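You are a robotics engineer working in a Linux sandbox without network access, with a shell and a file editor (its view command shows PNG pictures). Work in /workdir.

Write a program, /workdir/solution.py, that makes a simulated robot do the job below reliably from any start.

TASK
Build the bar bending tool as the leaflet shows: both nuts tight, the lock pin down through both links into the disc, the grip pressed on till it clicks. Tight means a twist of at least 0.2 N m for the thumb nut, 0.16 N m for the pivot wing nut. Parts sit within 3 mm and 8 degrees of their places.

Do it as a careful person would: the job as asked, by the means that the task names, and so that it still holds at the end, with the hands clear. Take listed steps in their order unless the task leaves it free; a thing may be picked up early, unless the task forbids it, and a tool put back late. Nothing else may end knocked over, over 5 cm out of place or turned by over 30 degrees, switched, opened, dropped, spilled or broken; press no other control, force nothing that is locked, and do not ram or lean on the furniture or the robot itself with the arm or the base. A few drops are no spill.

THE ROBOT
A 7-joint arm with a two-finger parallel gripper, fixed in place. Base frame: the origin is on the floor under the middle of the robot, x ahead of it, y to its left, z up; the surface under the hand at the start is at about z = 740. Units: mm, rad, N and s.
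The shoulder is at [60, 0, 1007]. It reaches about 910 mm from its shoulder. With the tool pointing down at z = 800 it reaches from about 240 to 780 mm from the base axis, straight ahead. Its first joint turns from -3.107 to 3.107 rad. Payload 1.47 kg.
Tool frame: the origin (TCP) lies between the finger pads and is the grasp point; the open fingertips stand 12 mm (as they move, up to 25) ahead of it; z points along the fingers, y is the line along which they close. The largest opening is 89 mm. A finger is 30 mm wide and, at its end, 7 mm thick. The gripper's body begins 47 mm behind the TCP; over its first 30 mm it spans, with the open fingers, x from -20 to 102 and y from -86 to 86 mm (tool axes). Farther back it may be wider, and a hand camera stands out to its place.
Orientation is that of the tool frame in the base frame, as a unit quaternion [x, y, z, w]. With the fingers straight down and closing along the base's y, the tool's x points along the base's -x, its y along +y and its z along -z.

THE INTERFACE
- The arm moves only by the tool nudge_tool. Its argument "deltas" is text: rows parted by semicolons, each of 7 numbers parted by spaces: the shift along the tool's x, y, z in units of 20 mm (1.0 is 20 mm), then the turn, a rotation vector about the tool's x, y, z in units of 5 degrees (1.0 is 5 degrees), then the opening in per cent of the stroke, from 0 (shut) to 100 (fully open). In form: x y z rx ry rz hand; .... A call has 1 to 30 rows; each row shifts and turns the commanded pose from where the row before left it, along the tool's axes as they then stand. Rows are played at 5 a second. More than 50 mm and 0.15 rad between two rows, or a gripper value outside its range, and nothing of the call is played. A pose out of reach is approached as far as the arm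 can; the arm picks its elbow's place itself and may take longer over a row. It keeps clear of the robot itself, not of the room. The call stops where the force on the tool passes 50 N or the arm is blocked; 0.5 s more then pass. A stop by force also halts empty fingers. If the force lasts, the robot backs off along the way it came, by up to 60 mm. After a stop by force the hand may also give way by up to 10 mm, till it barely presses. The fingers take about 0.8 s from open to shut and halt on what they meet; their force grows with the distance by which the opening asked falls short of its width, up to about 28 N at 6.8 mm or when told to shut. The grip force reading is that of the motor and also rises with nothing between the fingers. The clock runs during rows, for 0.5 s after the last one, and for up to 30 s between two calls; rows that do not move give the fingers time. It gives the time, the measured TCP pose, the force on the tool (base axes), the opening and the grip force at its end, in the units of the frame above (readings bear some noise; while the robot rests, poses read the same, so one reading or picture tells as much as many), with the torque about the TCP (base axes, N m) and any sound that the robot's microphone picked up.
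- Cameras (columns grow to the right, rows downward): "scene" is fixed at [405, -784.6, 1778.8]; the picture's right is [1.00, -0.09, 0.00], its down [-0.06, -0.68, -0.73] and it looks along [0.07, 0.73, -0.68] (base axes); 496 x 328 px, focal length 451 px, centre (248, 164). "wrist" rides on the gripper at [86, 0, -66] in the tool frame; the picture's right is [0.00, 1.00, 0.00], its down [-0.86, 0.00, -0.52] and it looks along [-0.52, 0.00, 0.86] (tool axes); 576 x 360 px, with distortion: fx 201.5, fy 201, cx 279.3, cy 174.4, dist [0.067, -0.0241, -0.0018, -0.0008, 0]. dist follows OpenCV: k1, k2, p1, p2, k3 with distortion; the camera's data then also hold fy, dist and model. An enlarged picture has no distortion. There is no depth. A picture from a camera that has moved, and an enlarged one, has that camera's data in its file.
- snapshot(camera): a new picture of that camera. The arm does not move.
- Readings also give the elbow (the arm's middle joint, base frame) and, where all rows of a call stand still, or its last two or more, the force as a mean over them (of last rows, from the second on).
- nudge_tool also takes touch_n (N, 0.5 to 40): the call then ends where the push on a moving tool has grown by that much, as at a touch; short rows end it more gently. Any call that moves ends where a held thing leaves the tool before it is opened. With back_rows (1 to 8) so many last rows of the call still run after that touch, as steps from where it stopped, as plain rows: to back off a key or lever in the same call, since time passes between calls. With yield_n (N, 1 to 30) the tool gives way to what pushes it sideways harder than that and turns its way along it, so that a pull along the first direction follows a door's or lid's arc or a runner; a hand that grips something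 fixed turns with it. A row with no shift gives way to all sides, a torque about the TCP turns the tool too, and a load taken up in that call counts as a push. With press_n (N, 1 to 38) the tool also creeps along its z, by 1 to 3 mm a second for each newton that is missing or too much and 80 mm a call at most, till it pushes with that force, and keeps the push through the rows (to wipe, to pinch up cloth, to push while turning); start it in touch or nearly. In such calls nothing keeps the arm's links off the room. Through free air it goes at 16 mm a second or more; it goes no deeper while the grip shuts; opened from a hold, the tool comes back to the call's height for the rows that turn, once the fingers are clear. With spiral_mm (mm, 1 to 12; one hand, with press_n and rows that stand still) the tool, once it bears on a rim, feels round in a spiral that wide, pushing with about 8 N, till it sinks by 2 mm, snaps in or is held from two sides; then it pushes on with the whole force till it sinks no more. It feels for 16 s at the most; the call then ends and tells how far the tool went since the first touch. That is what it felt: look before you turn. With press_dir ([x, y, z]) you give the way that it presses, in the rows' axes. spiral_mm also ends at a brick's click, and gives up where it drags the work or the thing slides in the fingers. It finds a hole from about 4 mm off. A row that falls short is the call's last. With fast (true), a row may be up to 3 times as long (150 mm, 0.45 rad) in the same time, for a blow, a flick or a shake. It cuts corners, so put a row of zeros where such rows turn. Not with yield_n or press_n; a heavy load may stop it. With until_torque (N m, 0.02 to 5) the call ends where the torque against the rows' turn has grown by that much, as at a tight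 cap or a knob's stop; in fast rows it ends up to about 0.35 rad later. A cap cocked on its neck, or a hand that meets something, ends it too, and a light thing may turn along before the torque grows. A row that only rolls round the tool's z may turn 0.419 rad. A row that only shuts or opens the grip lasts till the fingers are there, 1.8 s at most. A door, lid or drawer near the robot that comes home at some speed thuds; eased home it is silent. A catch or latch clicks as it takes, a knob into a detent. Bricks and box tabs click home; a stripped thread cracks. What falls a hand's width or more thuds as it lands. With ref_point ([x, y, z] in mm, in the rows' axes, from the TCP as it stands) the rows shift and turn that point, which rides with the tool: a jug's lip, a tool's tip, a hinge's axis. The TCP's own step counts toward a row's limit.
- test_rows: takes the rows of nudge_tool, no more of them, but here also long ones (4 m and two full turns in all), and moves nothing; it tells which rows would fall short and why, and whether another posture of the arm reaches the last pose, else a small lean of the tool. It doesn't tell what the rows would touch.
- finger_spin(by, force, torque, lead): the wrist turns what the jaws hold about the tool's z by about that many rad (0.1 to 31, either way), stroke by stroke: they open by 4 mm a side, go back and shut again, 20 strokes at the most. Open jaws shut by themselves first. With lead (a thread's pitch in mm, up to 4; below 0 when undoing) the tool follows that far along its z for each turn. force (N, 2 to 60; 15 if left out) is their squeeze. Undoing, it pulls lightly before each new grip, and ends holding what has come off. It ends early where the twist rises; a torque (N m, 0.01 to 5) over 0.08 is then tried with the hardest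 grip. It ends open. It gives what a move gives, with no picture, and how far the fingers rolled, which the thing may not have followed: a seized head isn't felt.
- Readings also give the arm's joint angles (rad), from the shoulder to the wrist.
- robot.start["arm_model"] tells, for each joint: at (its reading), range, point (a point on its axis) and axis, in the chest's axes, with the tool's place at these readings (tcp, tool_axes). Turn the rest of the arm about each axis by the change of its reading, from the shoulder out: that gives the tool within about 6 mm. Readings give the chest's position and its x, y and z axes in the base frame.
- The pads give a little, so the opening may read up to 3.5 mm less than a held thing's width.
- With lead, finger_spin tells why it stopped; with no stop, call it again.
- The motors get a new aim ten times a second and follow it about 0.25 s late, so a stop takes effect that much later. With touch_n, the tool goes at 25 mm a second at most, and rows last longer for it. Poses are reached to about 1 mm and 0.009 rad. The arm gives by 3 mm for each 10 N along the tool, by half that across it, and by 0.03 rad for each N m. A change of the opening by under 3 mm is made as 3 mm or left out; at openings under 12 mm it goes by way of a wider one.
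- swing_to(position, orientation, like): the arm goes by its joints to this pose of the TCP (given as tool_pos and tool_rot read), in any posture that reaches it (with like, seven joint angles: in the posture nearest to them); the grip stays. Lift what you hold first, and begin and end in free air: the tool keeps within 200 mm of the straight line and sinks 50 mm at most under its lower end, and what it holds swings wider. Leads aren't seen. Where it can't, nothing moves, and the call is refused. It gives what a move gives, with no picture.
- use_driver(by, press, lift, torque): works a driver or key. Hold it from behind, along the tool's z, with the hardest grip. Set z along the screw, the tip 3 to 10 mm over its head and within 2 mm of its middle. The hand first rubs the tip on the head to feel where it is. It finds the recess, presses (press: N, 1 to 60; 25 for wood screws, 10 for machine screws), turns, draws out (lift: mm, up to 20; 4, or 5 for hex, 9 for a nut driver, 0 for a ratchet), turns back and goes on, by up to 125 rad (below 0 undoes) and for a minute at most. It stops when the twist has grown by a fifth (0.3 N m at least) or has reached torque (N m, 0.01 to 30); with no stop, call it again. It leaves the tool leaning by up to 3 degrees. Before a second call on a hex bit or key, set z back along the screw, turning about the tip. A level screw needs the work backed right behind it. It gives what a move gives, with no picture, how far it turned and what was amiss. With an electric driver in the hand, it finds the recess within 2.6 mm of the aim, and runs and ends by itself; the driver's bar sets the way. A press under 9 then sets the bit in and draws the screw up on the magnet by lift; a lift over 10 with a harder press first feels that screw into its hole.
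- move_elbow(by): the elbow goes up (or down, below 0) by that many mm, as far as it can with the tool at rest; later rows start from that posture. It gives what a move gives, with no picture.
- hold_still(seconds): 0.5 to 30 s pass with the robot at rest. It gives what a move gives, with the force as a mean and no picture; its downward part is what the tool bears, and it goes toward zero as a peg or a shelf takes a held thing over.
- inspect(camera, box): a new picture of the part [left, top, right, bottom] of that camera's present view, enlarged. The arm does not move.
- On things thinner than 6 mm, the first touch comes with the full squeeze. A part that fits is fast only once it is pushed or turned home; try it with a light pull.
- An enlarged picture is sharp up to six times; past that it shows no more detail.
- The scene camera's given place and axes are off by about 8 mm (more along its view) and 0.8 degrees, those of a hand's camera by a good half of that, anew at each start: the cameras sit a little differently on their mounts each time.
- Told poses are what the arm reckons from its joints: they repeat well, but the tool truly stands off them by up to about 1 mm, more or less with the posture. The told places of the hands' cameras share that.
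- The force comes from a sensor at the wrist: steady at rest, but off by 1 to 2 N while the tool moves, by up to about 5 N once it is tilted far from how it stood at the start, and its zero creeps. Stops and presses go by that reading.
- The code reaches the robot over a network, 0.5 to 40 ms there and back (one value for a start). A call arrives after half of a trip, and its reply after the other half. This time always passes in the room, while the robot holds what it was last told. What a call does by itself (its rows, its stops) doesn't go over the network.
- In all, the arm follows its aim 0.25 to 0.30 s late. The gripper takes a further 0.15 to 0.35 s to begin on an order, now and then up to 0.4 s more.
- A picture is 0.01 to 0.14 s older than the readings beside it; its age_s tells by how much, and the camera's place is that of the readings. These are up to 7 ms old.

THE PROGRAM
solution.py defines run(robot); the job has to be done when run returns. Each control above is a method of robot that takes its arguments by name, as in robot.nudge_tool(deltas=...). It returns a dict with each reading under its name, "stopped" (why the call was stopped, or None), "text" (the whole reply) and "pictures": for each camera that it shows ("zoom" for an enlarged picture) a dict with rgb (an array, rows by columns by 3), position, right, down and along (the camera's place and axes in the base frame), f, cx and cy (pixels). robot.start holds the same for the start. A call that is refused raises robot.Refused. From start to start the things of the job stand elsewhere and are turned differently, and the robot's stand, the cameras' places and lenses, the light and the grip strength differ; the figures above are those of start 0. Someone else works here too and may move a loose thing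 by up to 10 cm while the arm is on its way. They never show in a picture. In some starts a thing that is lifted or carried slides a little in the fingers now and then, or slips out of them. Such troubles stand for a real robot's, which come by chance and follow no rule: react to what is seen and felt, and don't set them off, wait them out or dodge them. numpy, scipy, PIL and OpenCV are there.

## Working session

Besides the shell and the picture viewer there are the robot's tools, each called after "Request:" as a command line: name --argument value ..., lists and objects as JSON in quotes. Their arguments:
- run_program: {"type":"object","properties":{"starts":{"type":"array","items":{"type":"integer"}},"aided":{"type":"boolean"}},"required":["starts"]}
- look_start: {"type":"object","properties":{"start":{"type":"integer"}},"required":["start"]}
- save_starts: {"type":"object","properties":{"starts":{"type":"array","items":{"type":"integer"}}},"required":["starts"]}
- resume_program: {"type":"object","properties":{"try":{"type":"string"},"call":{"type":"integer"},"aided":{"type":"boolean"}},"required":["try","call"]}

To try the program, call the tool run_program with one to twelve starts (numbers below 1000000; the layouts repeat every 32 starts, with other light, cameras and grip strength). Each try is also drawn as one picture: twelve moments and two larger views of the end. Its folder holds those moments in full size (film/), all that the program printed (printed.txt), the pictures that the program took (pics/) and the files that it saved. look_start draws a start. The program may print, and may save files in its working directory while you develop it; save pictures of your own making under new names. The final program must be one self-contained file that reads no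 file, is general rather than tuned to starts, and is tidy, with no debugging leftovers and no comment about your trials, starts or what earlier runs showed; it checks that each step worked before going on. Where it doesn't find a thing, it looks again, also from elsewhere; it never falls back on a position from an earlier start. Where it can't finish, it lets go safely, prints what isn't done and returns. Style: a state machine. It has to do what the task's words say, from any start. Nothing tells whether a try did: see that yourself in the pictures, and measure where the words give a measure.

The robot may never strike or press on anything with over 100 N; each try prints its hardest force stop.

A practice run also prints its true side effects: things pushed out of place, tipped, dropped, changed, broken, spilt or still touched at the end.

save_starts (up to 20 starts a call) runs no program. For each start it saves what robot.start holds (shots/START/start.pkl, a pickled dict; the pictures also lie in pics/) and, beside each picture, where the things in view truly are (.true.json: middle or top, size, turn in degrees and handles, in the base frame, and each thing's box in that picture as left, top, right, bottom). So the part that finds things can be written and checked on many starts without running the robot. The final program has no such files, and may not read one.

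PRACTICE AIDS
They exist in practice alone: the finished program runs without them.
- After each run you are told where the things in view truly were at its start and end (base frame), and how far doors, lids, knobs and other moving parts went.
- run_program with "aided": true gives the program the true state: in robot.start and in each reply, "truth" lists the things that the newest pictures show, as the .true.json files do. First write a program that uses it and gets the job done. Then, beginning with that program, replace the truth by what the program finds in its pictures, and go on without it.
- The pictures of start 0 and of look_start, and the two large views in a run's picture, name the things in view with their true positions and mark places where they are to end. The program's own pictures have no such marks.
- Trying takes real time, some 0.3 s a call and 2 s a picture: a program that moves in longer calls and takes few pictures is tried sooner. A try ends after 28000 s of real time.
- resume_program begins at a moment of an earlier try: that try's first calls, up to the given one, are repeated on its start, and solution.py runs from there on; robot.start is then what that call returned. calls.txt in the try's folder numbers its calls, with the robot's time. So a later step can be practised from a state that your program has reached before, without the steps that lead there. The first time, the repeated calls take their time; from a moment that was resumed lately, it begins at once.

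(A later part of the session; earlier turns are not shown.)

```bash
cd /workdir && cat src/p1_geom.py src/p2_models.py
```

```text
"""Builds the bar bending tool of the leaflet. Lengths are in mm, angles in rad, poses are 4 x 4 matrices."""
from contextlib import suppress
from dataclasses import dataclass, replace
from enum import Enum, auto
from functools import cached_property, lru_cache
from itertools import combinations, islice, product, takewhile

import cv2
import numpy as np
from scipy.spatial.transform import Rotation

DEG = np.pi / 180
TABLE_Z = 740.0
SHOULDER = np.array([60.0, 0.0, 1007.0])
X, Y, Z = np.eye(3)


# ---------------------------------------------------------------- poses

def shift(x, y=None, z=None):
    pose = np.eye(4)
    pose[:3, 3] = x if y is None else (x, y, z)
    return pose


def turn(rotvec):
    pose = np.eye(4)
    pose[:3, :3] = cv2.Rodrigues(np.asarray(rotvec, float))[0]
    return pose


def frame(origin, y_axis, z_axis):
    pose = shift(origin)
    pose[:3, :3] = np.column_stack([np.cross(y_axis, z_axis), y_axis, z_axis])
    return pose


def inverse(pose):
    back = np.eye(4)
    back[:3, :3] = pose[:3, :3].T
    back[:3, 3] = -pose[:3, 3] @ pose[:3, :3]
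    return back


def apply(pose, points):
    return np.asarray(points, float) @ pose[:3, :3].T + pose[:3, 3]


def about(point, rotvec):
    return shift(point) @ turn(rotvec) @ shift(-np.asarray(point))


def raised(pose, height):
    return shift(0, 0, height) @ pose


def rotvec_of(pose):
    return Rotation.from_matrix(pose[:3, :3]).as_rotvec()


def norm(vectors):
    return np.linalg.norm(vectors, axis=-1)


def apart(pose, other):
    """How far two poses differ; a degree of turn counts about as much as a mm."""
    return norm(((pose - other) * (50, 50, 50, 1)).ravel())


def unit(vectors):
    return vectors / np.maximum(norm(vectors), 1e-9)[..., None]


def heading(vector):
    return np.arctan2(vector[1], vector[0])


def level(angle):
    return np.array([np.cos(angle), np.sin(angle), 0.0])


def wrap(angle, period=2 * np.pi):
    return (angle + period / 2) % period - period / 2


# ---------------------------------------------------------------- solids

@dataclass(eq=False)
class Prism:
    """A box with rounded upright edges (a cylinder if fully rounded); without a colour it is a bore."""
    place: np.ndarray
    half: np.ndarray
    corner: float
    colour: str = None
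    bevel: tuple = (0.0, 0.0)

    def ring(self, spacing):
        """Points round the cross-section, and their outward normals."""
        core = self.half[:2] - self.corner
        points, normals = [], []
        for k, signs in enumerate(((1, 1), (-1, 1), (-1, -1), (1, -1))):
            centre = np.r_[core * signs, 0.0]
            count = max(int(self.corner * np.pi / 2 / spacing + 0.37), 4 if self.corner > 2.9 else 0)
            for i in range(count):
                normals.append(level((k + (i + 0.5) / count) * np.pi / 2))
                points.append(centre + self.corner * normals[-1])
            length = 2 * core[k % 2]
            count = int(length / spacing + 0.77)
            for i in range(count):
                normals.append(level((k + 1) * np.pi / 2))
                points.append(centre + self.corner * normals[-1] + level((k + 2) * np.pi / 2) * length * (i + 0.5) / count)
        return np.array(points), np.array(normals)

    @cached_property
    def hull(self):
        ring = self.ring(max(4.0, self.half.max() / 20))[0]
        ring = np.r_[ring, [self.half * (x, y, 0) for x in (-1, 1) for y in (-1, 1)]] if not self.corner else ring
        return apply(self.place, np.r_[ring - self.half * Z, ring + self.half * Z])

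    def rims(self, spacing):
        """Rows of point, tangent and the normals of the two faces that meet there."""
        points, out = self.ring(spacing)
        along = np.cross(Z, out)
        out = out if self.colour else -out
        rows = []
        for side, bevel in zip((-1, 1), self.bevel):
            if bevel is None:
                continue
            end = np.tile(side * Z, (len(points), 1))
            rim = points + end * self.half[2]
            wall = out if self.colour else end
            slope = unit(wall + end)
            if bevel:
                rows.append(np.stack([rim - end * bevel, along, wall, slope], 1))
            rows.append(np.stack([rim - out * bevel, along, slope if bevel else wall, end], 1))
        rows = np.concatenate(rows) @ self.place[:3, :3].T
        rows[:, 0] += self.place[:3, 3]
        return rows

    def uprights(self, directions, spacing):
        """Points on the upright lines that lie farthest out in the given level directions."""
        low, high = (side * (self.half[2] - (bevel or 0)) for side, bevel in zip((-1, 1), self.bevel))
        count = int((high - low) / spacing + 0.77)
        heights = low + (high - low) * (np.arange(count) + 0.5) / max(count, 1)
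        feet = np.sign(directions) * np.r_[self.half[:2] - self.corner, 0] + self.corner * directions
        return apply(self.place, (feet[:, None] + heights[:, None] * Z).reshape(-1, 3))

    def flanks(self, eye, spacing):
        """Points on the two upright lines that bound the prism as seen from the eye."""
        eye = apply(inverse(self.place), eye)
        spread = np.arccos(min(1.0, self.corner / max(norm(eye[:2]), 1e-6)))
        sides = [level(heading(eye) + side * spread) for side in (-1, 1) if spread > 0.5]
        return self.uprights(np.reshape(sides, (-1, 3)), spacing)


def block(colour, length, width, z0, z1, x=0.0, y=0.0, corner=0.0, bevel=(0.0, 0.0), on=np.eye(4)):
    return Prism(on @ shift(x, y, (z0 + z1) / 2), np.array([length, width, z1 - z0]) / 2, corner, colour, bevel)


def rod(colour, diameter, z0, z1, x=0.0, y=0.0, bevel=(0.0, 0.0)):
    return block(colour, diameter, diameter, z0, z1, x, y, diameter / 2, bevel)


def bore(diameter, z0, z1, x=0.0, y=0.0, bevel=(0.0, 0.0)):
    return rod(None, diameter, z0, z1, x, y, bevel)


class Shape:
    """Solids, each followed by its bores."""

    def __init__(self, *prisms, spacing=2.5):
        self.prisms = prisms
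        self.solids = [prism for prism in prisms if prism.colour]
        self.spacing = spacing

    @cached_property
    def rims(self):
        return [prism.rims(self.spacing) for prism in self.prisms]

    @cached_property
    def skeleton(self):
        """Points along the edges of the solids, for clearance tests."""
        diagonals = np.array([level((k + 0.5) * np.pi / 2) for k in range(4)])
        points = []
        for prism in self.solids:
            spacing = max(3.5, prism.half.max() / 6)
            points += [prism.rims(spacing)[:, 0], prism.uprights(diagonals, spacing)]
        return np.concatenate(points)

    @cached_property
    def middle(self):
        return (self.skeleton.min(0) + self.skeleton.max(0)) / 2

    @cached_property
    def radius(self):
        return norm(self.skeleton - self.middle).max()


@dataclass(eq=False)
class Thing:
    """A shape in its place. One that was seen has a score, its blob, views and rivals: what else it might be."""
    name: str
    shape: Shape
    pose: np.ndarray
    score: float = 0.0
    blob: object = None
    views: tuple = ()
    rivals: tuple = ()

    @property
    def middle(self):
        return apply(self.pose, self.shape.middle)

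    @property
    def skeleton(self):
        return apply(self.pose, self.shape.skeleton)

    def at(self, pose):
        return Thing(self.name, self.shape, pose, self.score)


class Bodies:
    """The solids of several things, for distance and line-of-sight tests."""

    def __init__(self, things):
        solids = [(thing.pose @ prism.place, prism) for thing in things for prism in thing.shape.solids]
        places = np.reshape([place for place, _ in solids], (-1, 4, 4))
        self.axes, self.centres = np.linalg.inv(places[:, :3, :3]).transpose(0, 2, 1), places[:, None, :3, 3]
        self.half = np.reshape([prism.half for _, prism in solids], (-1, 1, 3))
        self.corner = np.reshape([prism.corner for _, prism in solids], (-1, 1))

    def distance(self, points):
        """Signed distance of each point from the nearest solid."""
        over = np.abs((points - self.centres) @ self.axes) - self.half
        x, y, z = over[..., 0] + self.corner, over[..., 1] + self.corner, over[..., 2]
        side = np.hypot(np.maximum(x, 0), np.maximum(y, 0)) + np.minimum(np.maximum(x, y), 0) - self.corner
        whole = np.hypot(np.maximum(side, 0), np.maximum(z, 0)) + np.minimum(np.maximum(side, z), 0)
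        return whole.min(0, initial=1e3)

    def crossed(self, points, eye, grow=0.0):
        """For each solid and point: does the line from the point to the eye pass through the solid?"""
        start, way = (points - self.centres) @ self.axes, (eye - points) @ self.axes + 1e-9
        near, far = (-self.half - grow - start) / way, (self.half + grow - start) / way
        enter, leave = np.minimum(near, far).max(-1), np.maximum(near, far).min(-1)
        radius = norm(self.half[..., :2] - self.corner[..., None]) + self.corner + grow * np.where(self.corner, 1, 1.5)
        a, b = (way[..., :2] ** 2).sum(-1), (start * way)[..., :2].sum(-1)
        square = b * b - a * ((start[..., :2] ** 2).sum(-1) - radius ** 2)
        root = np.sqrt(np.maximum(square, 0))
        enter, leave = np.maximum(enter, (-b - root) / a), np.minimum(leave, (root - b) / a)
        return (square > 0) & (np.maximum(enter, 0) < np.minimum(leave, 1))


def contour(thing, eye, others=()):
    """Points and tangents, in the thing's frame, of those of its edges that the eye sees."""
    shape, local_eye = thing.shape, apply(inverse(thing.pose), eye)
    points, tangents, owners, owner = [], [], [], -1
    for prism, rims in zip(shape.prisms, shape.rims):
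        owner += bool(prism.colour)
        sight = unit(local_eye - rims[:, 0])
        facing = rims[(rims[:, 2:] * sight[:, None]).sum(-1).max(1) > 0.02]
        flanks = prism.flanks(local_eye, shape.spacing) if prism.colour else np.zeros((0, 3))
        points += [facing[:, 0], flanks]
        tangents += [facing[:, 1], np.tile(prism.place[:3, 2], (len(flanks), 1))]
        owners += [owner] * (len(facing) + len(flanks))
    points, tangents = np.concatenate(points), np.concatenate(tangents)
    placed = apply(thing.pose, points)
    foreign = np.arange(len(shape.solids))[:, None] != np.array(owners)
    hidden = (Bodies([thing]).crossed(placed, eye, -0.1) & foreign).any(0)
    hidden |= Bodies(others).crossed(placed + 1.5 * unit(eye - placed), eye, 0.3).any(0)
    return points[~hidden], tangents[~hidden]


def share_unhidden(thing, eye, others):
    return len(contour(thing, eye, others)[0]) / len(contour(thing, eye)[0])


# ---------------------------------------------------------------- the kit

STOP_HOLES = {angle: 58 * level(angle * DEG) for angle in (-45, 45, 90, 135, 180)}
BASE = Shape(
    block("yellow", 275, 156, 0, 8, 52.5, bevel=(0, 1)),
    rod("blue", 150, 8, 24), bore(8.5, 8, 24, 66, bevel=(None, 0)),
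    *(bore(10.5, 8, 24, x, y, (None, 0)) for x, y, _ in STOP_HOLES.values()),
    rod("steel", 14, 24, 72.5, bevel=(0, 2)), rod("steel", 7.9, 72.5, 85.5, bevel=(None, 1)),
    rod("steel", 8, 24, 59, -29, -50, (0, 1)), rod("steel", 8, 24, 40, 5, -50, (0, 1.5)),
    rod("steel", 14, 8, 30, 122, 54, (0, 2)), rod("steel", 14, 8, 30, 122, -54, (0, 2)),
    block("yellow", 20, 40, 8, 23.8, 122), block("yellow", 16, 40, 8, 31.8, 176), spacing=4)
RACK = Shape(block("black", 244, 36, 0, 18), *(bore(10.7, 4, 18, 40 * k - 100, bevel=(None, 0)) for k in range(6)), spacing=4)
LEAFLET = Shape(block("white", 420, 299, 0, 2, y=149.5, on=turn(62 * DEG * X)), block("white", 420, 186, 0, 2, y=97), spacing=8)
WALL = Shape(block("white", 3000, 100, 0, 1200, y=245))

FLIP, ON_SIDE, ON_END = turn(np.pi * X), turn(np.pi / 2 * X), turn(np.pi / 2 * Y)
UPRIGHT = np.eye(4)


@dataclass
class Hold:
    """Where the pads can meet a part from both sides, as points midway between them; they must cover over 'share' of these."""
    points: np.ndarray
    width: float
    across: np.ndarray
    cost: float = 0.0
    share: float = 0.0


def round_hold(diameter, *stretches):
    return [Hold(np.outer(np.concatenate([np.arange(z0, z1, 0.5) for z0, z1 in stretches]), Z), diameter, Y)]


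def flat_hold(width, across, centre, size, cost=0.0):
    """Two flat faces of the given size: along the first and the second of the axes that lie in them."""
    axes = [axis for axis in (X, Y, Z) if not axis @ across]
    offsets = np.array(list(product(*(np.arange(0.5 - length / 2, length / 2) for length in size))))
    return [Hold(centre + offsets @ axes, width, side * across, cost) for side in (1, -1)]


@dataclass(eq=False)
class Kind:
    """A sort of part. It looks the same 'folds' times in a turn (0: round), and upside down if 'flips'."""
    name: str
    shape: Shape
    colour: str
    holds: list
    lies: tuple = (UPRIGHT, ON_END)
    folds: int = 0
    flips: bool = True

    @cached_property
    def rests(self):
        """Its poses on a level top at z = 0, with its middle over the origin; the usual one first."""
        poses = [lie @ shift(-self.shape.middle) for lie in self.lies]
        return [raised(pose, -apply(pose, self.shape.skeleton)[:, 2].min()) for pose in poses]

    @cached_property
    def twins(self):
        """The turns that leave it looking the same, apart from those of a round part about its axis."""
        folds = max(self.folds, 1)
        overs = [UPRIGHT] + [about(self.shape.middle * Z, np.pi * X)] * self.flips
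        return [turn(2 * np.pi * k / folds * Z) @ over for k in range(folds) for over in overs]

    @property
    def height(self):
        return 2 * self.shape.middle[2]


def ring_shape(colour, diameter, height, hole, bevel=0.8):
    return Shape(rod(colour, diameter, 0, height, bevel=(bevel, bevel)), bore(hole, 0, height, bevel=(1, 1)), spacing=2)


def former_shape(diameter, flange):
    return Shape(rod("steel", diameter, 0, flange, bevel=(0.8, 0)), bore(14.6, 0, 24, bevel=(1, None)),
                 rod("steel", diameter, 24 - flange, 24, bevel=(0, 0.8)), bore(14.6, 0, 24, bevel=(None, 1)))


def grip_shape(width):
    """The grip's cross-section flattens to the width between the fingers."""
    prisms = rod("black", 25.7, 0, 52, bevel=(0.6, 0)), bore(14.6, 0, 52, bevel=(1.2, None)), rod("black", 25.7, 52, 62, bevel=(None, 2.6))
    return Shape(*(replace(prism, place=np.diag([1, min(width / 26, 1), 1, 1]) @ prism.place) for prism in prisms))


def wing(side):
    upright = shift(0, 2.25, 0) @ ON_SIDE
    return block("steel", 19, 10.6, 0, 4.5, corner=5, on=upright @ shift(13.9 * side, 12.8, 0) @ turn(57 * side * DEG * Z))


def wing_tip_hold(roll, side):
    """A nut that lies rolled onto one wing meets one pad lower than the other."""
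    points = [(0, y * np.sin(roll), z) for y in (-15, 15) for z in (14.4, 17.6)]
    return Hold(apply(turn(roll * Z), points), 42, side * level(roll), 1, 0.9)


WING_ROLLS = (0, 20 * DEG, -20 * DEG)
SQUARE_FORMER = Kind("square former", Shape(block("steel", 34, 34, 0, 24, corner=2), bore(14.7, 0, 24)), "steel",
                     flat_hold(34, Y, (0, 0, 12), (30, 24)), folds=4)
SMALL_FORMER = Kind("small former", former_shape(36, 8.8), "steel", round_hold(36, (1, 8), (16, 23)))
LARGE_FORMER = Kind("large former", former_shape(48, 8.2), "steel", round_hold(48, (1, 8), (16, 23)))
ANVIL = Kind("anvil block", Shape(block("green", 64, 24, 0, 22, corner=2), bore(8.8, 0, 22, -17), bore(8.8, 0, 22, 17)),
             "green", flat_hold(24, Y, (0, 0, 11), (30, 22)) + flat_hold(22, Z, (0, 0, 11), (24, 24), 1),
             (UPRIGHT, ON_SIDE, ON_END), folds=2)
THUMB_NUT = Kind("thumb nut", Shape(rod("brass", 14, 0, 5.7, bevel=(0, None)), bore(8.5, 0, 17, bevel=(0.5, None)),
                                    rod("brass", 26, 5.7, 17), bore(8.5, 0, 17, bevel=(None, 0.5)), spacing=2),
                 "brass", round_hold(26, (6, 17)), (UPRIGHT, FLIP, ON_END, turn(43.5 * DEG * Y)), flips=False)
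STOP_PIN = Kind("plain stop pin", Shape(rod("steel", 10, 0, 54, bevel=(1.7, 1.7)), spacing=2), "steel",
                round_hold(10, (28, 52)))
STOP_ROLLER = Kind("stop roller", ring_shape("black", 24, 26, 10.6), "black", round_hold(24, (1, 25)))
LINK = Kind("lever link", Shape(block("red", 154, 28, 0, 8, 62, corner=8), bore(14.4, 0, 8), bore(8.6, 0, 8, 66),
                                *(bore(10.4, 0, 8, x) for x in (45, 96, 124))),
            "red", [hold for x in (70, 55, 85, 40, 105, 20) for hold in flat_hold(28, Y, (x, 0, 4), (30, 8), abs(x - 65) / 15)],
            (UPRIGHT,), folds=1)
SHOULDERED_PIN = Kind("shouldered pin", Shape(rod("steel", 10, 0, 7.5, bevel=(1.65, 0)), rod("steel", 10, 31.5, 39, bevel=(0, 1.65)),
                                              rod("steel", 14, 7.5, 31.5, bevel=(0.4, 0.4)), spacing=2),
                      "steel", round_hold(14, (8, 31)))
PRESSURE_ROLLER = Kind("pressure roller", ring_shape("brass", 30, 23.5, 14.6), "brass", round_hold(30, (1, 22.5)))
HANDLE = Kind("lever handle", Shape(block("red", 56, 24, 0, 23.6, 14), bore(14.5, 0, 23.6), bore(14.5, 0, 23.6, 28),
                                    block("red", 82, 19.8, 0, 9.8, 83), rod("steel", 14, 9.8, 62, 110, bevel=(0, 2))),
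              "red", flat_hold(24, Y, (27, 0, 12), (30, 23)) + flat_hold(23.6, Z, (27, 0, 11.8), (30, 24), 1)
              + flat_hold(19.8, Y, (62, 0, 5), (30, 9), 2) + flat_hold(14, X, (110, 0, 42), (1, 34), 3),
              (UPRIGHT, ON_SIDE, inverse(ON_SIDE)), folds=1, flips=False)
WASHER = Kind("thrust washer", ring_shape("brass", 28, 8, 14.6, 0.6), "brass", round_hold(28, (1, 7.5)))
WING_NUT = Kind("wing nut", Shape(rod("steel", 17.6, 0, 12, bevel=(0.5, 0.8)), bore(8.5, 0, 12, bevel=(0.6, 0.6)),
                                  wing(1), wing(-1), spacing=2),
                "steel", flat_hold(17.6, Y, (0, 0, 6), (1, 11)) + [wing_tip_hold(roll, side) for roll in WING_ROLLS for side in (1, -1)],
                (UPRIGHT, *(ON_SIDE @ turn(roll * Z) for roll in WING_ROLLS), turn(126 * DEG * X), FLIP), folds=2, flips=False)
LOCK_PIN = Kind("lock pin", Shape(rod("steel", 8, 0, 53, bevel=(1.8, None)), rod("red", 14, 53, 58, bevel=(0, None)),
                                  rod("red", 20, 58, 72, bevel=(1.5, 2.5)), spacing=2),
                "red", round_hold(20, (59.5, 69.5)) + flat_hold(72, Z, (0, 0, 36), (4, 4), 2),
                (turn(84.2 * DEG * Y), FLIP), flips=False)
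GRIP = Kind("grip", grip_shape(26), "black", round_hold(26, (26, 59)) + flat_hold(62, Z, (0, 0, 31), (18, 18), 1),
            (ON_END, UPRIGHT, FLIP), flips=False)


@dataclass(eq=False)
class Step:
    """A part's seat in the base's frame, and the heights over it at which it meets a pin or a hole.

    It is first lowered to 'pause' over the seat; there, one that 'steers' can swing the lever."""
    kind: Kind
    seat: tuple
    entries: tuple
    torque: float = 0.0
    pause: float = 0.0
    steers: bool = False

    @property
    def on_lever(self):
        return self.kind is LINK or self.seat[1] == 0 < self.seat[0]


HANDLE_PIVOT, GRIP_SEAT = np.array([(110, 0, 0), (206, 0, 42)])
STEPS = (
    Step(SQUARE_FORMER, (122, -54, 8), (22,)),
    Step(SMALL_FORMER, (122, 54, 8), (22,)),
    Step(ANVIL, (-12, -50, 24), (35, 16)),
    Step(THUMB_NUT, (-29, -50, 46), (13,), torque=0.2),
    Step(STOP_PIN, STOP_HOLES[135] + 8 * Z, (16,)),
    Step(STOP_PIN, STOP_HOLES[-45] + 8 * Z, (16,)),
    Step(STOP_ROLLER, STOP_HOLES[135] + 24 * Z, (38,)),
    Step(STOP_ROLLER, STOP_HOLES[-45] + 24 * Z, (38,)),
    Step(LINK, (0, 0, 24), (61.5, 48.5), steers=True),
    Step(LARGE_FORMER, (0, 0, 32), (53.5, 40.5)),
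    Step(SHOULDERED_PIN, (45, 0, 24.5), (7.5,)),
    Step(SHOULDERED_PIN, (96, 0, 24.5), (7.5,), steers=True),
    Step(SHOULDERED_PIN, (124, 0, 24.5), (7.5,), steers=True),
    Step(PRESSURE_ROLLER, (45, 0, 32), (31.5, 24)),
    Step(HANDLE, (96, 0, 32), (31.5, 24), steers=True),
    Step(LINK, (0, 0, 56), (29.5, 16.5, 7.5), steers=True),
    Step(WASHER, (0, 0, 64), (21.5, 8.5)),
    Step(WING_NUT, (0, 0, 72.5), (13,), torque=0.16),
    Step(LOCK_PIN, (66, 0, 11), (53, 21, 13), pause=15.5, steers=True),
    Step(GRIP, GRIP_SEAT, (52,), pause=20),
)
PITCH = 1.25
KINDS = {step.kind.name: step.kind for step in STEPS}


# ---------------------------------------------------------------- the robot's own shape and reach

FULL_OPENING = 88.7
CAMERA_MOUNT = frame((86.3, 0, -66.3), unit(np.array([-0.856, 0, -0.517])), unit(np.array([-0.517, 0, 0.856])))


def fingertip(width):
    """How far the fingertips stand ahead of the TCP at this opening."""
    return np.sqrt(55 ** 2 - (width / 2 - 8.9) ** 2) - 30.0


@lru_cache(maxsize=None)
def hand_shape(width, whole=True):
    tip, inner, prisms = fingertip(width), width / 2, []
    for side in (UPRIGHT, turn(np.pi * Z)):
        prisms += [block("black", 30, 7, tip - 17, tip, y=inner + 3.5, on=side),
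                   block("black", 30, 12, tip - 42, tip - 17, y=inner + 6, on=side),
                   block("black", 33, 15, tip - 54, tip - 41, y=inner + 8.5, on=side),
                   block("black", 30, 48, -9, 6, y=24, on=side @ shift(0, inner + 10, tip - 48) @ turn(-40 * DEG * X))]
    if whole:
        prisms += [block("white", 66, 108, -150, -47, corner=12), block("black", 22, max(132, width + 84), -90, -50),
                   block("black", 30, 38, -120, -68, -45), block("black", 40, 44, -102, -55, 89),
                   block("black", 60, 16, -140, -80, 60), rod("white", 96, -300, -150)]
    return Shape(*prisms)


def azimuth(point):
    return heading(np.asarray(point) - SHOULDER)


def tool_pose(point, twist=0.0, tilt=np.zeros(3)):
    """Fingers down, the camera turned by 'twist' from the side away from the robot, and then tilted."""
    return shift(point) @ turn(tilt) @ turn((azimuth(point) + twist) * Z) @ FLIP


def twist_and_tilt(pose):
    axis = np.cross(-Z, pose[:3, 2])
    tilt = unit(axis) * np.arctan2(norm(axis), -pose[2, 2])
    return wrap(heading((turn(-tilt) @ pose)[:3, 0]) - azimuth(pose[:3, 3])), tilt


def posture(poses, leeway=0.0):
    """For tool poses, with the elbow up: is each within easy reach, where is the wrist, how lies the forearm.

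    A leeway of 1 lets them come nearer to the arm's limits."""
    point, finger = poses[..., :3, 3] - SHOULDER, poses[..., :3, 2]
    forearm = unit(point * (1, 1, 0))
    for _ in range(6):
        offset = unit(forearm - finger * (forearm * finger).sum(-1, keepdims=True))
        wrist = point - 247 * finger - 76 * offset
        span = np.maximum(norm(wrist), 1.0)
        pitch = np.arcsin(wrist[..., 2] / span) - 0.2225 - np.arccos(
            np.clip((351.2 ** 2 + span ** 2 - 297.7 ** 2) / (702.4 * span), -1, 1))
        forearm = unit(wrist * (1, 1, 0)) * np.cos(pitch)[..., None] + np.sin(pitch)[..., None] * Z
    bend, roll = (forearm * offset).sum(-1), (offset * poses[..., :3, 0]).sum(-1)
    droop, ahead = (finger * unit(forearm * forearm[..., 2:] - Z)).sum(-1), (wrist * unit(point * (1, 1, 0))).sum(-1)
    easy = (span < 640 + 4 * leeway) & (ahead > 108 - 8 * leeway) & (bend > 0.33 - 0.08 * leeway)
    easy &= (droop > -(0.3 + 0.3 * leeway) * bend) & (roll > np.cos((np.where(ahead > 230 - 15 * leeway, 155, 122) + 6 * leeway) * DEG))
    return easy, wrist + SHOULDER, forearm


def overstretched(pose):
    return norm(posture(pose)[1] - SHOULDER) > 645


def raised_within_reach(pose, height):
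    while height > 10 and overstretched(raised(pose, height)):
        height -= 5
    return raised(pose, height)
```

```bash
cd /workdir && cat src/p3_fit.py src/p4_see.py
```

```text
# ---------------------------------------------------------------- pictures and edge fitting

def sample(image, pixels):
    """Values of the image at pixel places; zero outside it."""
    flat = (pixels - 0.5).astype(np.float32).reshape(len(pixels), -1, 2)
    return cv2.remap(image, flat, None, cv2.INTER_LINEAR).reshape(pixels.shape[:-1] + image.shape[2:])


def camera_pose(picture):
    along = unit(np.asarray(picture["along"], float))
    return frame(picture["position"], unit(np.cross(along, picture["right"])), along)


class View:
    """An undistorted picture with its camera; 'blinds' are things that ride in front of the lens."""

    def __init__(self, picture, correction=np.eye(4), blinds=()):
        self.rgb = np.asarray(picture["rgb"])
        self.pose = camera_pose(picture) @ correction
        self.eye = self.pose[:3, 3]
        self.focal, self.centre = picture["f"], np.array([picture["cx"], picture["cy"]])
        self.size = np.array(self.rgb.shape[1::-1])
        self.blinds = list(blinds)

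    def pixels(self, points):
        local = (points - self.eye) @ self.pose[:3, :3]
        return self.centre + self.focal * local[..., :2] / np.maximum(local[..., 2:], 1.0)

    def rays(self, pixels):
        return (pixels - self.centre) / self.focal @ self.pose[:3, :2].T + self.pose[:3, 2]

    def at_height(self, pixels, z):
        rays = self.rays(pixels)
        return self.eye + rays * (z - self.eye[2]) / np.minimum(rays[..., 2:], -0.02)

    def holds(self, pixels, margin=3):
        return ((pixels > margin) & (pixels < self.size - margin)).all(-1)

    def scale(self, point):
        return self.focal / max((point - self.eye) @ self.pose[:3, 2], 1.0)

    @cached_property
    def slopes(self):
        """Colour gradients along columns and rows, in units of the picture's grain."""
        smooth = cv2.GaussianBlur(self.rgb.astype(np.float32), (0, 0), 1.0)
        across, down = cv2.Sobel(smooth, -1, 1, 0) / 8, cv2.Sobel(smooth, -1, 0, 1) / 8
        grain = 0.5 + 2.0 * np.median(norm(across[::3, ::3]))
        return across / grain, down / grain

    @cached_property
    def ridges(self):
        """How surely each pixel lies on a sharp edge, not on a soft shadow."""
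        strength = np.hypot(*map(norm, self.slopes))
        sharp = cv2.morphologyEx(strength, cv2.MORPH_TOPHAT, np.ones((5, 5)))
        return sharp ** 2 / (sharp ** 2 + 9)

    def edge_strength(self, pixels, normals):
        across, down = (sample(slope, pixels) for slope in self.slopes)
        nx, ny = normals[..., :1], normals[..., 1:]
        return np.maximum(norm(across * nx + down * ny) - norm(across * ny - down * nx), 0)


class Trace:
    """The edges of one thing that one view shows."""

    def __init__(self, view, thing, others):
        points, tangents = contour(thing, view.eye, [*others, *view.blinds])
        seen = view.holds(view.pixels(apply(thing.pose, points)))
        self.view, self.points = view, points[seen]
        self.scale = view.scale(thing.middle)
        way = unit(view.pixels(apply(thing.pose, self.points + 0.01 * tangents[seen])) - self.pixels(thing.pose))
        self.normals = way[:, ::-1] * (1, -1)

    def pixels(self, pose):
        return self.view.pixels(apply(pose, self.points))

    def match(self, pose, reach):
        """Distance in pixels from each point to the picture's edge beside it, and the trust in that edge."""
        if not len(self.points):
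            return np.zeros(0), np.zeros(0)
        reach = max(reach * self.scale, 0.9)
        steps = np.arange(-int(2.5 * reach + 2), int(2.5 * reach + 2) + 1)
        normals = self.normals[:, None]
        strength = self.view.edge_strength(self.pixels(pose)[:, None] + steps[:, None] * normals, normals)
        before, here, after = strength[:, :-2], strength[:, 1:-1], strength[:, 2:]
        offsets = steps[1:-1] + np.clip((after - before) / np.maximum(4 * here - 2 * before - 2 * after, 1e-6), -0.5, 0.5)
        trust = ((here > before) & (here >= after)) * here ** 2 / (here ** 2 + 2) * np.exp(-0.5 * (offsets / reach) ** 2)
        best = np.arange(len(trust)), trust.argmax(1)
        return offsets[best], trust[best]


def adjust(views, thing, poses_for, spread, others=(), reaches=(2.0, 1.0, 0.5, 0.25), fewest=8):
    """Finds the numbers for which poses_for(numbers), one pose a view, lays the thing's edges on the pictures'.

    Returns them with the share of edge points that the pictures bear out, counting at least 'fewest' points."""
    numbers, spread = np.zeros(len(spread)), np.asarray(spread, float)
    for reach in reaches:
        poses = poses_for(numbers)
        traces = [Trace(view, thing.at(pose), others) for view, pose in zip(views, poses)]
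        scales = np.concatenate([np.full(len(trace.points), trace.scale) for trace in traces])
        if len(scales) < max(8, fewest / 2):
            return numbers, 0.0

        def along_normals(poses):
            return np.concatenate([(t.pixels(pose) * t.normals).sum(1) for t, pose in zip(traces, poses)]) / scales

        here = along_normals(poses)
        slope = np.stack([(along_normals(poses_for(numbers + 1e-3 * step)) - here) / 1e-3 for step in np.diag(spread)], 1)
        for _ in range(4):
            offsets, trust = np.concatenate([t.match(pose, reach) for t, pose in zip(traces, poses_for(numbers))], 1)
            weighted = slope.T * trust / (0.6 + reach) ** 2
            numbers = numbers + spread * np.linalg.solve(
                weighted @ slope + np.eye(len(spread)), weighted @ (offsets / scales) - numbers / spread)
    return numbers, float(trust.sum() / max(len(trust), fewest))


def refine(views, thing, spread, others=(), reaches=(2.0, 1.0, 0.5, 0.25), axes=None, fewest=8):
    """Fits a thing's pose; spread is the doubt in three shifts and three turns, in the given axes."""
    axes = shift(thing.middle) if axes is None else axes
    spread = np.asarray(spread, float)
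    basis, rest = np.eye(6)[spread > 0], inverse(axes) @ thing.pose

    def poses_for(numbers):
        change = numbers @ basis
        return [axes @ shift(change[:3]) @ turn(change[3:]) @ rest] * len(views)

    numbers, support = adjust(views, thing, poses_for, spread[spread > 0], others, reaches, fewest)
    return thing.at(poses_for(numbers)[0]), support


def best_fit(fits):
    return max(fits, key=lambda fit: fit[1], default=(None, 0))


def on_the_level(spread, thing):
    return spread, spread, 0, 0, 0, spread / thing.shape.radius


# ---------------------------------------------------------------- colours and blobs

def colour_masks(view):
    """Sorts the pixels by their colour, judged against that of the bench top."""
    logs = np.log(cv2.GaussianBlur(view.rgb.astype(np.float32), (0, 0), 1.2) + 6)
    tones = np.stack([logs[..., 0] - logs[..., 1], logs[..., 1] - logs[..., 2], logs.max(-1)], -1)
    woody = ((tones > (0.05, 0.0, 4.2)) & (tones < (0.45, 0.5, 5.55))).all(-1)
    bench = np.median(tones[woody], 0) if woody.mean() > 0.05 else np.array([0.2, 0.17, 5.2])
    red, yellow, light = np.moveaxis(tones - bench, -1, 0)
    tests = {"red": (red > 0.25) & (yellow < 0.7 * red),
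             "brass": (yellow > 0.3) & (red > -0.3),
             "green": (red < -0.42) & (yellow > -0.17),
             "blue": (red < -0.42) & (yellow < -0.17),
             "black": light < -0.85,
             "steel": (red + yellow < -0.13) | (red < -0.12)}
    masks, free = {}, np.ones(red.shape, bool)
    for name, test in tests.items():
        masks[name], free = test & free, free & ~test
    masks["bench"] = free | masks["steel"] & spread_smoothly(view, red + yellow, free)
    masks["white"] = (red < -0.07) & (light > -0.15) & ~masks["blue"]
    masks["grey"] = (free | masks["steel"]) & (red > -0.32)
    return masks


def disc(radius):
    return cv2.getStructuringElement(cv2.MORPH_ELLIPSE, (2 * round(radius) + 1,) * 2)


def spread_smoothly(view, tint, mask):
    """The wide regions without an edge of light or tint that belong in good part to the mask; this takes in its glare."""
    even = (np.hypot(*map(norm, view.slopes)) < 4) & (np.hypot(*np.gradient(cv2.GaussianBlur(tint, (0, 0), 2))) < 0.02)
    smooth = cv2.erode(even.astype(np.uint8), disc(3))
    labels = cv2.connectedComponents(smooth)[1]
    sizes, shared = np.bincount(labels.ravel()), np.bincount(labels.ravel(), mask.ravel())
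    return cv2.dilate(smooth * ((shared > 0.15 * sizes) & (sizes > 2000))[labels], disc(5)) > 0


def find_pattern(view, centre, reach, z, pattern, plausible=lambda pose: True):
    """Level poses near the centre at which pattern(x, y), weights for some colours, agrees with the view; the best first."""
    cell, masks = 4.0, colour_masks(view)
    span, own = np.arange(-reach - 250, reach + 251, cell), np.arange(-248, 249, cell)
    ground = np.stack([*np.meshgrid(span + centre[0], span + centre[1]), np.full((len(span),) * 2, z)], -1)
    plans = {name: sample(mask.astype(np.float32), view.pixels(ground)) for name, mask in masks.items()}
    (x, y), finds = np.meshgrid(own, own), []
    for angle in np.arange(0, 360, 4) * DEG:
        weights = pattern(x * np.cos(angle) + y * np.sin(angle), y * np.cos(angle) - x * np.sin(angle))
        score = sum(cv2.matchTemplate(plans[name], weight.astype(np.float32), cv2.TM_CCORR) / weight[weight > 0].sum()
                    for name, weight in weights.items()) / len(weights)
        row, column = np.add(np.unravel_index(score.argmax(), score.shape), len(own) // 2)
        finds.append((score.max(), shift(*ground[row, column, :2], TABLE_Z) @ turn(angle * Z)))
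    scores = np.array([score * plausible(pose) for score, pose in finds])
    peaks = scores >= np.max([np.roll(scores, steps) for steps in range(-4, 5)], 0)
    return [finds[k][1] for k in np.argsort(-scores) if peaks[k] and scores[k] > max(0.2, 0.6 * scores.max())][:4]


def base_pattern(x, y):
    disc, plate, around = np.hypot(x, y) < 75, (abs(x - 52) < 137) & (abs(y) < 78), (abs(x - 52) < 165) & (abs(y) < 105)
    return {"blue": 1.5 * disc - 0.5 * around, "brass": 1.5 * (plate & ~disc) - 0.5 * around}


def leaflet_pattern(x, y):
    sheet, around = (abs(x) < 212) & (abs(y - 20) < 20), (abs(x) < 245) & (abs(y + 10) < 30)
    return {"white": 1.0 * sheet - (around & ~sheet), "bench": 1.0 * (around & ~sheet) - sheet}


def rack_pattern(x, y):
    return {"black": 2.0 * ((abs(x) < 124) & (abs(y) < 20)) - ((abs(x) < 144) & (abs(y) < 40))}


def silhouette(view, things, grow=0.0):
    mask = np.zeros(view.rgb.shape[:2], np.uint8)
    for thing in things:
        for prism in thing.shape.solids:
            points = apply(thing.pose, prism.hull)
            points = points[(points - view.eye) @ view.pose[:3, 2] > 10]
            if len(points):
                cv2.fillConvexPoly(mask, cv2.convexHull(view.pixels(points).astype(np.int32)), 1)
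    return cv2.dilate(mask, disc(grow)).astype(bool)


class Blob:
    """A patch of a picture that no known thing explains."""

    def __init__(self, view, mask, masks, hidden):
        self.view, self.mask = view, mask
        self.pixels = np.argwhere(mask)[:, ::-1] + 0.5
        ground = view.at_height(self.pixels, TABLE_Z + 15)
        axes = np.linalg.eigh(np.cov(ground.T))[1]
        low, high = (ground @ axes).min(0), (ground @ axes).max(0)
        self.middle, self.size, self.heading = axes @ (low + high) / 2, np.sort((high - low)[1:]), heading(axes[:, 2])
        self.ground = ground
        self.mark = Thing("unknown thing", Shape(block("black", *self.size[::-1], 0, 30)),
                          shift(*self.middle[:2], TABLE_Z) @ turn(self.heading * Z))
        self.colours = {name for name in ("red", "brass", "green") if masks[name][mask].mean() > 0.17} or {"steel", "black"}
        self.whole = view.holds(self.pixels).all() and not (mask & hidden).any()

    def share_under(self, things):
        return silhouette(self.view, things, 2.5 * self.view.scale(self.middle))[self.mask].mean()


def blobs_in(view, masks, odd, scale):
    """The patches of a mask that lie on the bench top and could be parts, the largest first."""
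    top = cv2.morphologyEx(masks["bench"].astype(np.uint8), cv2.MORPH_OPEN, disc(8 * scale))
    if not top.any():
        return []
    cv2.fillConvexPoly(top, cv2.convexHull(cv2.findNonZero(top)), 1)
    odd = cv2.erode(top, disc(3 * scale)) & odd & ~silhouette(view, view.blinds, 8)
    odd = cv2.morphologyEx(cv2.morphologyEx(odd, cv2.MORPH_OPEN, disc(1.2 * scale)), cv2.MORPH_CLOSE, disc(2 * scale))
    count, labels = cv2.connectedComponents(cv2.dilate(odd, disc(2.5 * scale)))
    patches = sorted(((labels == k) & (odd > 0) for k in range(1, count)), key=np.sum, reverse=True)
    hidden = silhouette(view, view.blinds, 11)
    blobs = [Blob(view, patch, masks, hidden) for patch in patches if patch.sum() > 50 * scale ** 2]
    return [blob for blob in blobs if 7 < blob.size[0] < 130 and blob.size[1] < 230]


def find_blobs(view, known):
    """The patches beside the known things that have not the bench top's colour."""
    masks, scale = colour_masks(view), view.scale(view.at_height(view.size / 2, TABLE_Z))
    return blobs_in(view, masks, ~masks["bench"] & ~silhouette(view, known, 4 * scale), scale)


def guesses(blob, kind):
    """Poses in which a part of this kind, resting on the bench top, might show as the blob; each with its chance."""
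    for rank, rest in enumerate(kind.rests):
        length, width, height = np.ptp(apply(rest, kind.shape.skeleton), axis=0)
        plan, standing = np.sort([length, width]), abs(rest[2, 2]) > 0.99
        shares = np.array([[0.55], [0.95]]) if plan[1] < 100 else np.array([[0.2], [0.55]])
        low, high = blob.view.at_height(blob.view.pixels(blob.middle), TABLE_Z + shares * height)
        smear = 2.5 * norm((high - low)[:2])
        if (blob.size > 1.15 * plan + smear + 6).any() or (blob.size < 0.75 * plan - 14).any():
            continue
        chance = 0.85 if rank or kind is STOP_PIN else 1.0
        if standing and not kind.folds:
            angles = [0.0]
        elif plan[1] < 45:
            angles = np.arange(0, 360 / (kind.folds if standing else 1 + kind.flips), 22.5) * DEG
        else:
            angles = blob.heading + (width > length) * np.pi / 2 + np.add.outer((0, np.pi), np.arange(-18, 19, 9) / plan[1])
        for angle, centre in product(np.ravel(angles), (low, high) if smear > 8 else ((low + high) / 2,)):
            yield chance, Thing(kind.name, kind.shape, shift(*centre[:2], TABLE_Z) @ turn(angle * Z) @ rest)


def edge_lines(view, thing, others, width):
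    """A mask of the thing's visible edges, drawn that many mm wide."""
    trace, lines = Trace(view, thing, others), np.zeros(view.rgb.shape[:2], np.uint8)
    half = 0.65 * thing.shape.spacing * trace.scale * trace.normals[:, None, ::-1] * ((1, -1), (-1, 1))
    cv2.polylines(lines, (trace.pixels(thing.pose)[:, None] + half).astype(np.int32), False, 1, round(3 + width * trace.scale))
    return lines.astype(bool)


def edges_explained(view, part, others):
    """The share of the picture's sharp edges on the part that are edges of the part."""
    weights = view.ridges * silhouette(view, [part], 3 * view.scale(part.middle))
    return weights[edge_lines(view, part, others, 0.6)].sum() / (weights.sum() + 1)


def likeliest(rivals, views, others):
    """Of parts with their chances, the one that the views bear out best."""
    fitted = []
    for chance, part in rivals:
        part, support = refine(views, part, on_the_level(2, part), others, (2, 1.2, 0.6, 0.35))
        part.score = chance * np.sqrt(support * np.mean([edges_explained(view, part, others) for view in views]))
        fitted.append((chance, part))
    best = max((part for _, part in fitted), key=lambda part: part.score)
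    dbg('  ' * (len(views) == 1) + 'seen', best.middle.round(), [f'{p.name}/{p.pose[2, 2]:.0f}/{heading(p.pose[:3, 2]) / DEG:.0f} {p.score:.2f}' for _, p in sorted(fitted, key=lambda p: -p[1].score)[:4]])
    return replace(best, views=tuple(views), rivals=tuple(fitted))


def identify(blob, close_view, kinds, others):
    """The part that explains the blob best, given each kind's chance; None if no kind comes into question."""
    rough, distinct = [], []
    for kind in kinds:
        for chance, part in guesses(blob, kind) if kind.colour in blob.colours else ():
            part, support = refine([blob.view], part, on_the_level(6, part), others, (4, 2, 1))
            rough.append((kinds[kind] * chance * blob.share_under([part]) ** 2, support, part))
    for chance, _, part in sorted(rough, key=lambda trial: -trial[0] * trial[1]):
        if not any(part.name == other.name and norm(part.skeleton - other.skeleton).max() < 3 for _, other in distinct):
            distinct.append((chance, part))
    return replace(likeliest(distinct[:6], [close_view], others), blob=blob) if distinct else None


# ---------------------------------------------------------------- parts that have fallen on other things

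class Relief:
    """The heights of the things round a point, one to the millimetre."""
    TIPS = np.array([UPRIGHT] + [turn(angle * DEG * level(way * 45 * DEG)) for angle in (1.5, 4.5) for way in range(8)])

    def __init__(self, things, point):
        self.corner, self.map = point[:2] - 250, np.full((500, 500), TABLE_Z, np.float32)
        hulls = [apply(thing.pose, prism.hull) for thing in things if thing.shape is not LEAFLET for prism in thing.shape.solids]
        for hull in sorted(hulls, key=lambda hull: hull[:, 2].max()):
            cv2.fillConvexPoly(self.map, cv2.convexHull((hull[:, :2] - self.corner).astype(np.int32)), hull[:, 2].max())

    def heights(self, points):
        cells = np.clip(points[..., :2] - self.corner, 0, 499).astype(int)
        return self.map[cells[..., 1], cells[..., 0]]

    def settled(self, part):
        """The part let down on what is under it, and tipped for as long as its middle sinks."""
        points, pose = part.shape.skeleton, shift(-part.middle) @ part.pose
        for _ in range(15):
            trials = self.TIPS @ pose
            placed = points @ trials[:, :3, :3].transpose(0, 2, 1) + trials[:, None, :3, 3]
            heights = (self.heights(placed + part.middle) - placed[..., 2]).max(1)
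            best = heights.argmin() if heights.min() < heights[0] - 0.15 else 0
            pose = trials[best]
            if not best:
                break
        return part.at(shift(*part.middle[:2], heights[best]) @ pose)


def find_strays(view, known, kind):
    """The patches, on the known things too, whose colour or edges might be those of a fallen part of this kind."""
    masks, scale = colour_masks(view), view.scale(view.at_height(view.size / 2, TABLE_Z))
    prisms = [(replace(prism, colour=prism.colour or "steel"), thing.pose) for thing in known for prism in thing.shape.prisms]
    solids = [Thing(prism.colour, Shape(prism), pose) for prism, pose in prisms]
    painted = np.full(view.rgb.shape[:2], "bench", "U6")
    for solid in sorted(solids, key=lambda solid: apply(solid.pose, solid.shape.solids[0].hull)[:, 2].max()):
        painted[silhouette(view, [solid])] = solid.name

    def clear_of(*colours):
        return cv2.dilate(np.isin(painted, ("white", "steel", *colours)).astype(np.uint8), disc(2.5 * scale)) == 0

    odd = masks[kind.colour] & clear_of(kind.colour, *{"brass": ["yellow"], "steel": ["blue", "black"]}.get(kind.colour, []))
    if kind.colour == "steel":
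        odd = odd & ~masks["bench"] | masks["grey"] & clear_of("bench", "black")
    if kind.colour in ("steel", "brass"):
        edges = (view.ridges > 0.5) & clear_of() & ~silhouette(view, view.blinds, 8)
        for thing in known:
            edges &= ~edge_lines(view, thing, [other for other in known if other is not thing], 2.5)
        odd = cv2.morphologyEx((odd | edges).astype(np.uint8), cv2.MORPH_CLOSE, disc(4 * scale))
    return blobs_in(view, masks, cv2.morphologyEx(odd.astype(np.uint8), cv2.MORPH_OPEN, disc(3.2 * scale)), scale)


def tumbles(blob, kind, relief):
    """Poses in which a fallen part of this kind would cover the blob best."""
    view, centre, trials = blob.view, blob.view.pixels(blob.middle), []
    grounds = {ground for ground in TABLE_Z + np.array([0, 8, 20, 32, 46, 64])
               if (relief.heights(view.at_height(blob.pixels, ground + 8)) > ground - 5).mean() > 0.05}
    for rest, ground in product(kind.rests, grounds):
        folds = kind.folds if abs(rest[2, 2]) > 0.99 else 1 + kind.flips
        for angle in np.arange(0, 2 * np.pi / folds, 7 / kind.shape.radius) if folds else [0.0]:
            part = Thing(kind.name, kind.shape, raised(turn(angle * Z) @ rest, ground))
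            height = part.middle[2]
            outline = silhouette(view, [part.at(shift(view.at_height(centre, height) - part.middle) @ part.pose)])
            x, y, width, depth = cv2.boundingRect(np.r_[np.argwhere(outline)[:, ::-1], [centre]].astype(np.int32))
            overlap = cv2.filter2D(blob.mask.astype(np.float32), -1, outline[y:y + depth, x:x + width].astype(np.float32),
                                   anchor=(int(centre[0]) - x, int(centre[1]) - y), borderType=cv2.BORDER_CONSTANT)
            stride = int(4 * view.scale(blob.middle)) + 1
            overlap = overlap[::stride, ::stride] / np.sqrt(outline.sum())
            for cell in np.argwhere(overlap > 0.85 * overlap.max()):
                trials.append((overlap[tuple(cell)], part, view.at_height(stride * cell[::-1] + 0.5, height)))
    trials.sort(key=lambda trial: -trial[0])
    return [relief.settled(part.at(shift(place - part.middle) @ part.pose)) for _, part, place in trials[:400]]


def make_out(blob, views, kind, others):
    """The pose, in any lie and at any height, in which the views bear out a part of this kind best."""
    def support(part):
        return np.concatenate([Trace(view, part, ()).match(part.pose, 2)[1] for view in views] + [np.zeros(10)]).mean()

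    def best_fits(parts):
        parts = sorted(parts, key=support, reverse=True)
        for keep, spread, reaches in ((40, 3, (3, 2, 1)), (8, 2, (2, 1.2, 0.6, 0.35))):
            fits = (refine(views, part, np.repeat([spread, spread / 30], 3), others, reaches, fewest=fewest) for part in parts[:keep])
            parts = [replace(part, score=score + 0.05 * min(bodies.distance(part.skeleton).min() + 2, 0)) for part, score in fits]
            parts.sort(key=lambda part: -part.score)
        return parts

    def jostled(part):
        offset = dice.normal(0, 2, 3) + dice.normal(0, 10) * unit(views[0].eye - part.middle)
        return part.at(shift(offset) @ about(part.middle, dice.normal(0, 5 / kind.shape.radius, 3)) @ part.pose)

    starts, bodies, dice = tumbles(blob, kind, Relief(others, blob.middle)), Bodies(others), np.random.default_rng(0)
    fewest = 0.7 * sum(len(contour(starts[0], view.eye)[0]) for view in views)
    parts = best_fits(starts)
    best = parts[0]
    for _ in range(3):
        if views[1:] and best.score < 0.58:
            parts = sorted(parts + best_fits([jostled(part) for part in parts[:4] * 75]), key=lambda part: -part.score)
            best = parts[0] if parts[0].score > 0.58 else best
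    dbg('made out', kind.name, best.score, best.middle, best.pose[2, :3])
    return replace(best, blob=blob, views=tuple(views), rivals=((1.0, best),))
```

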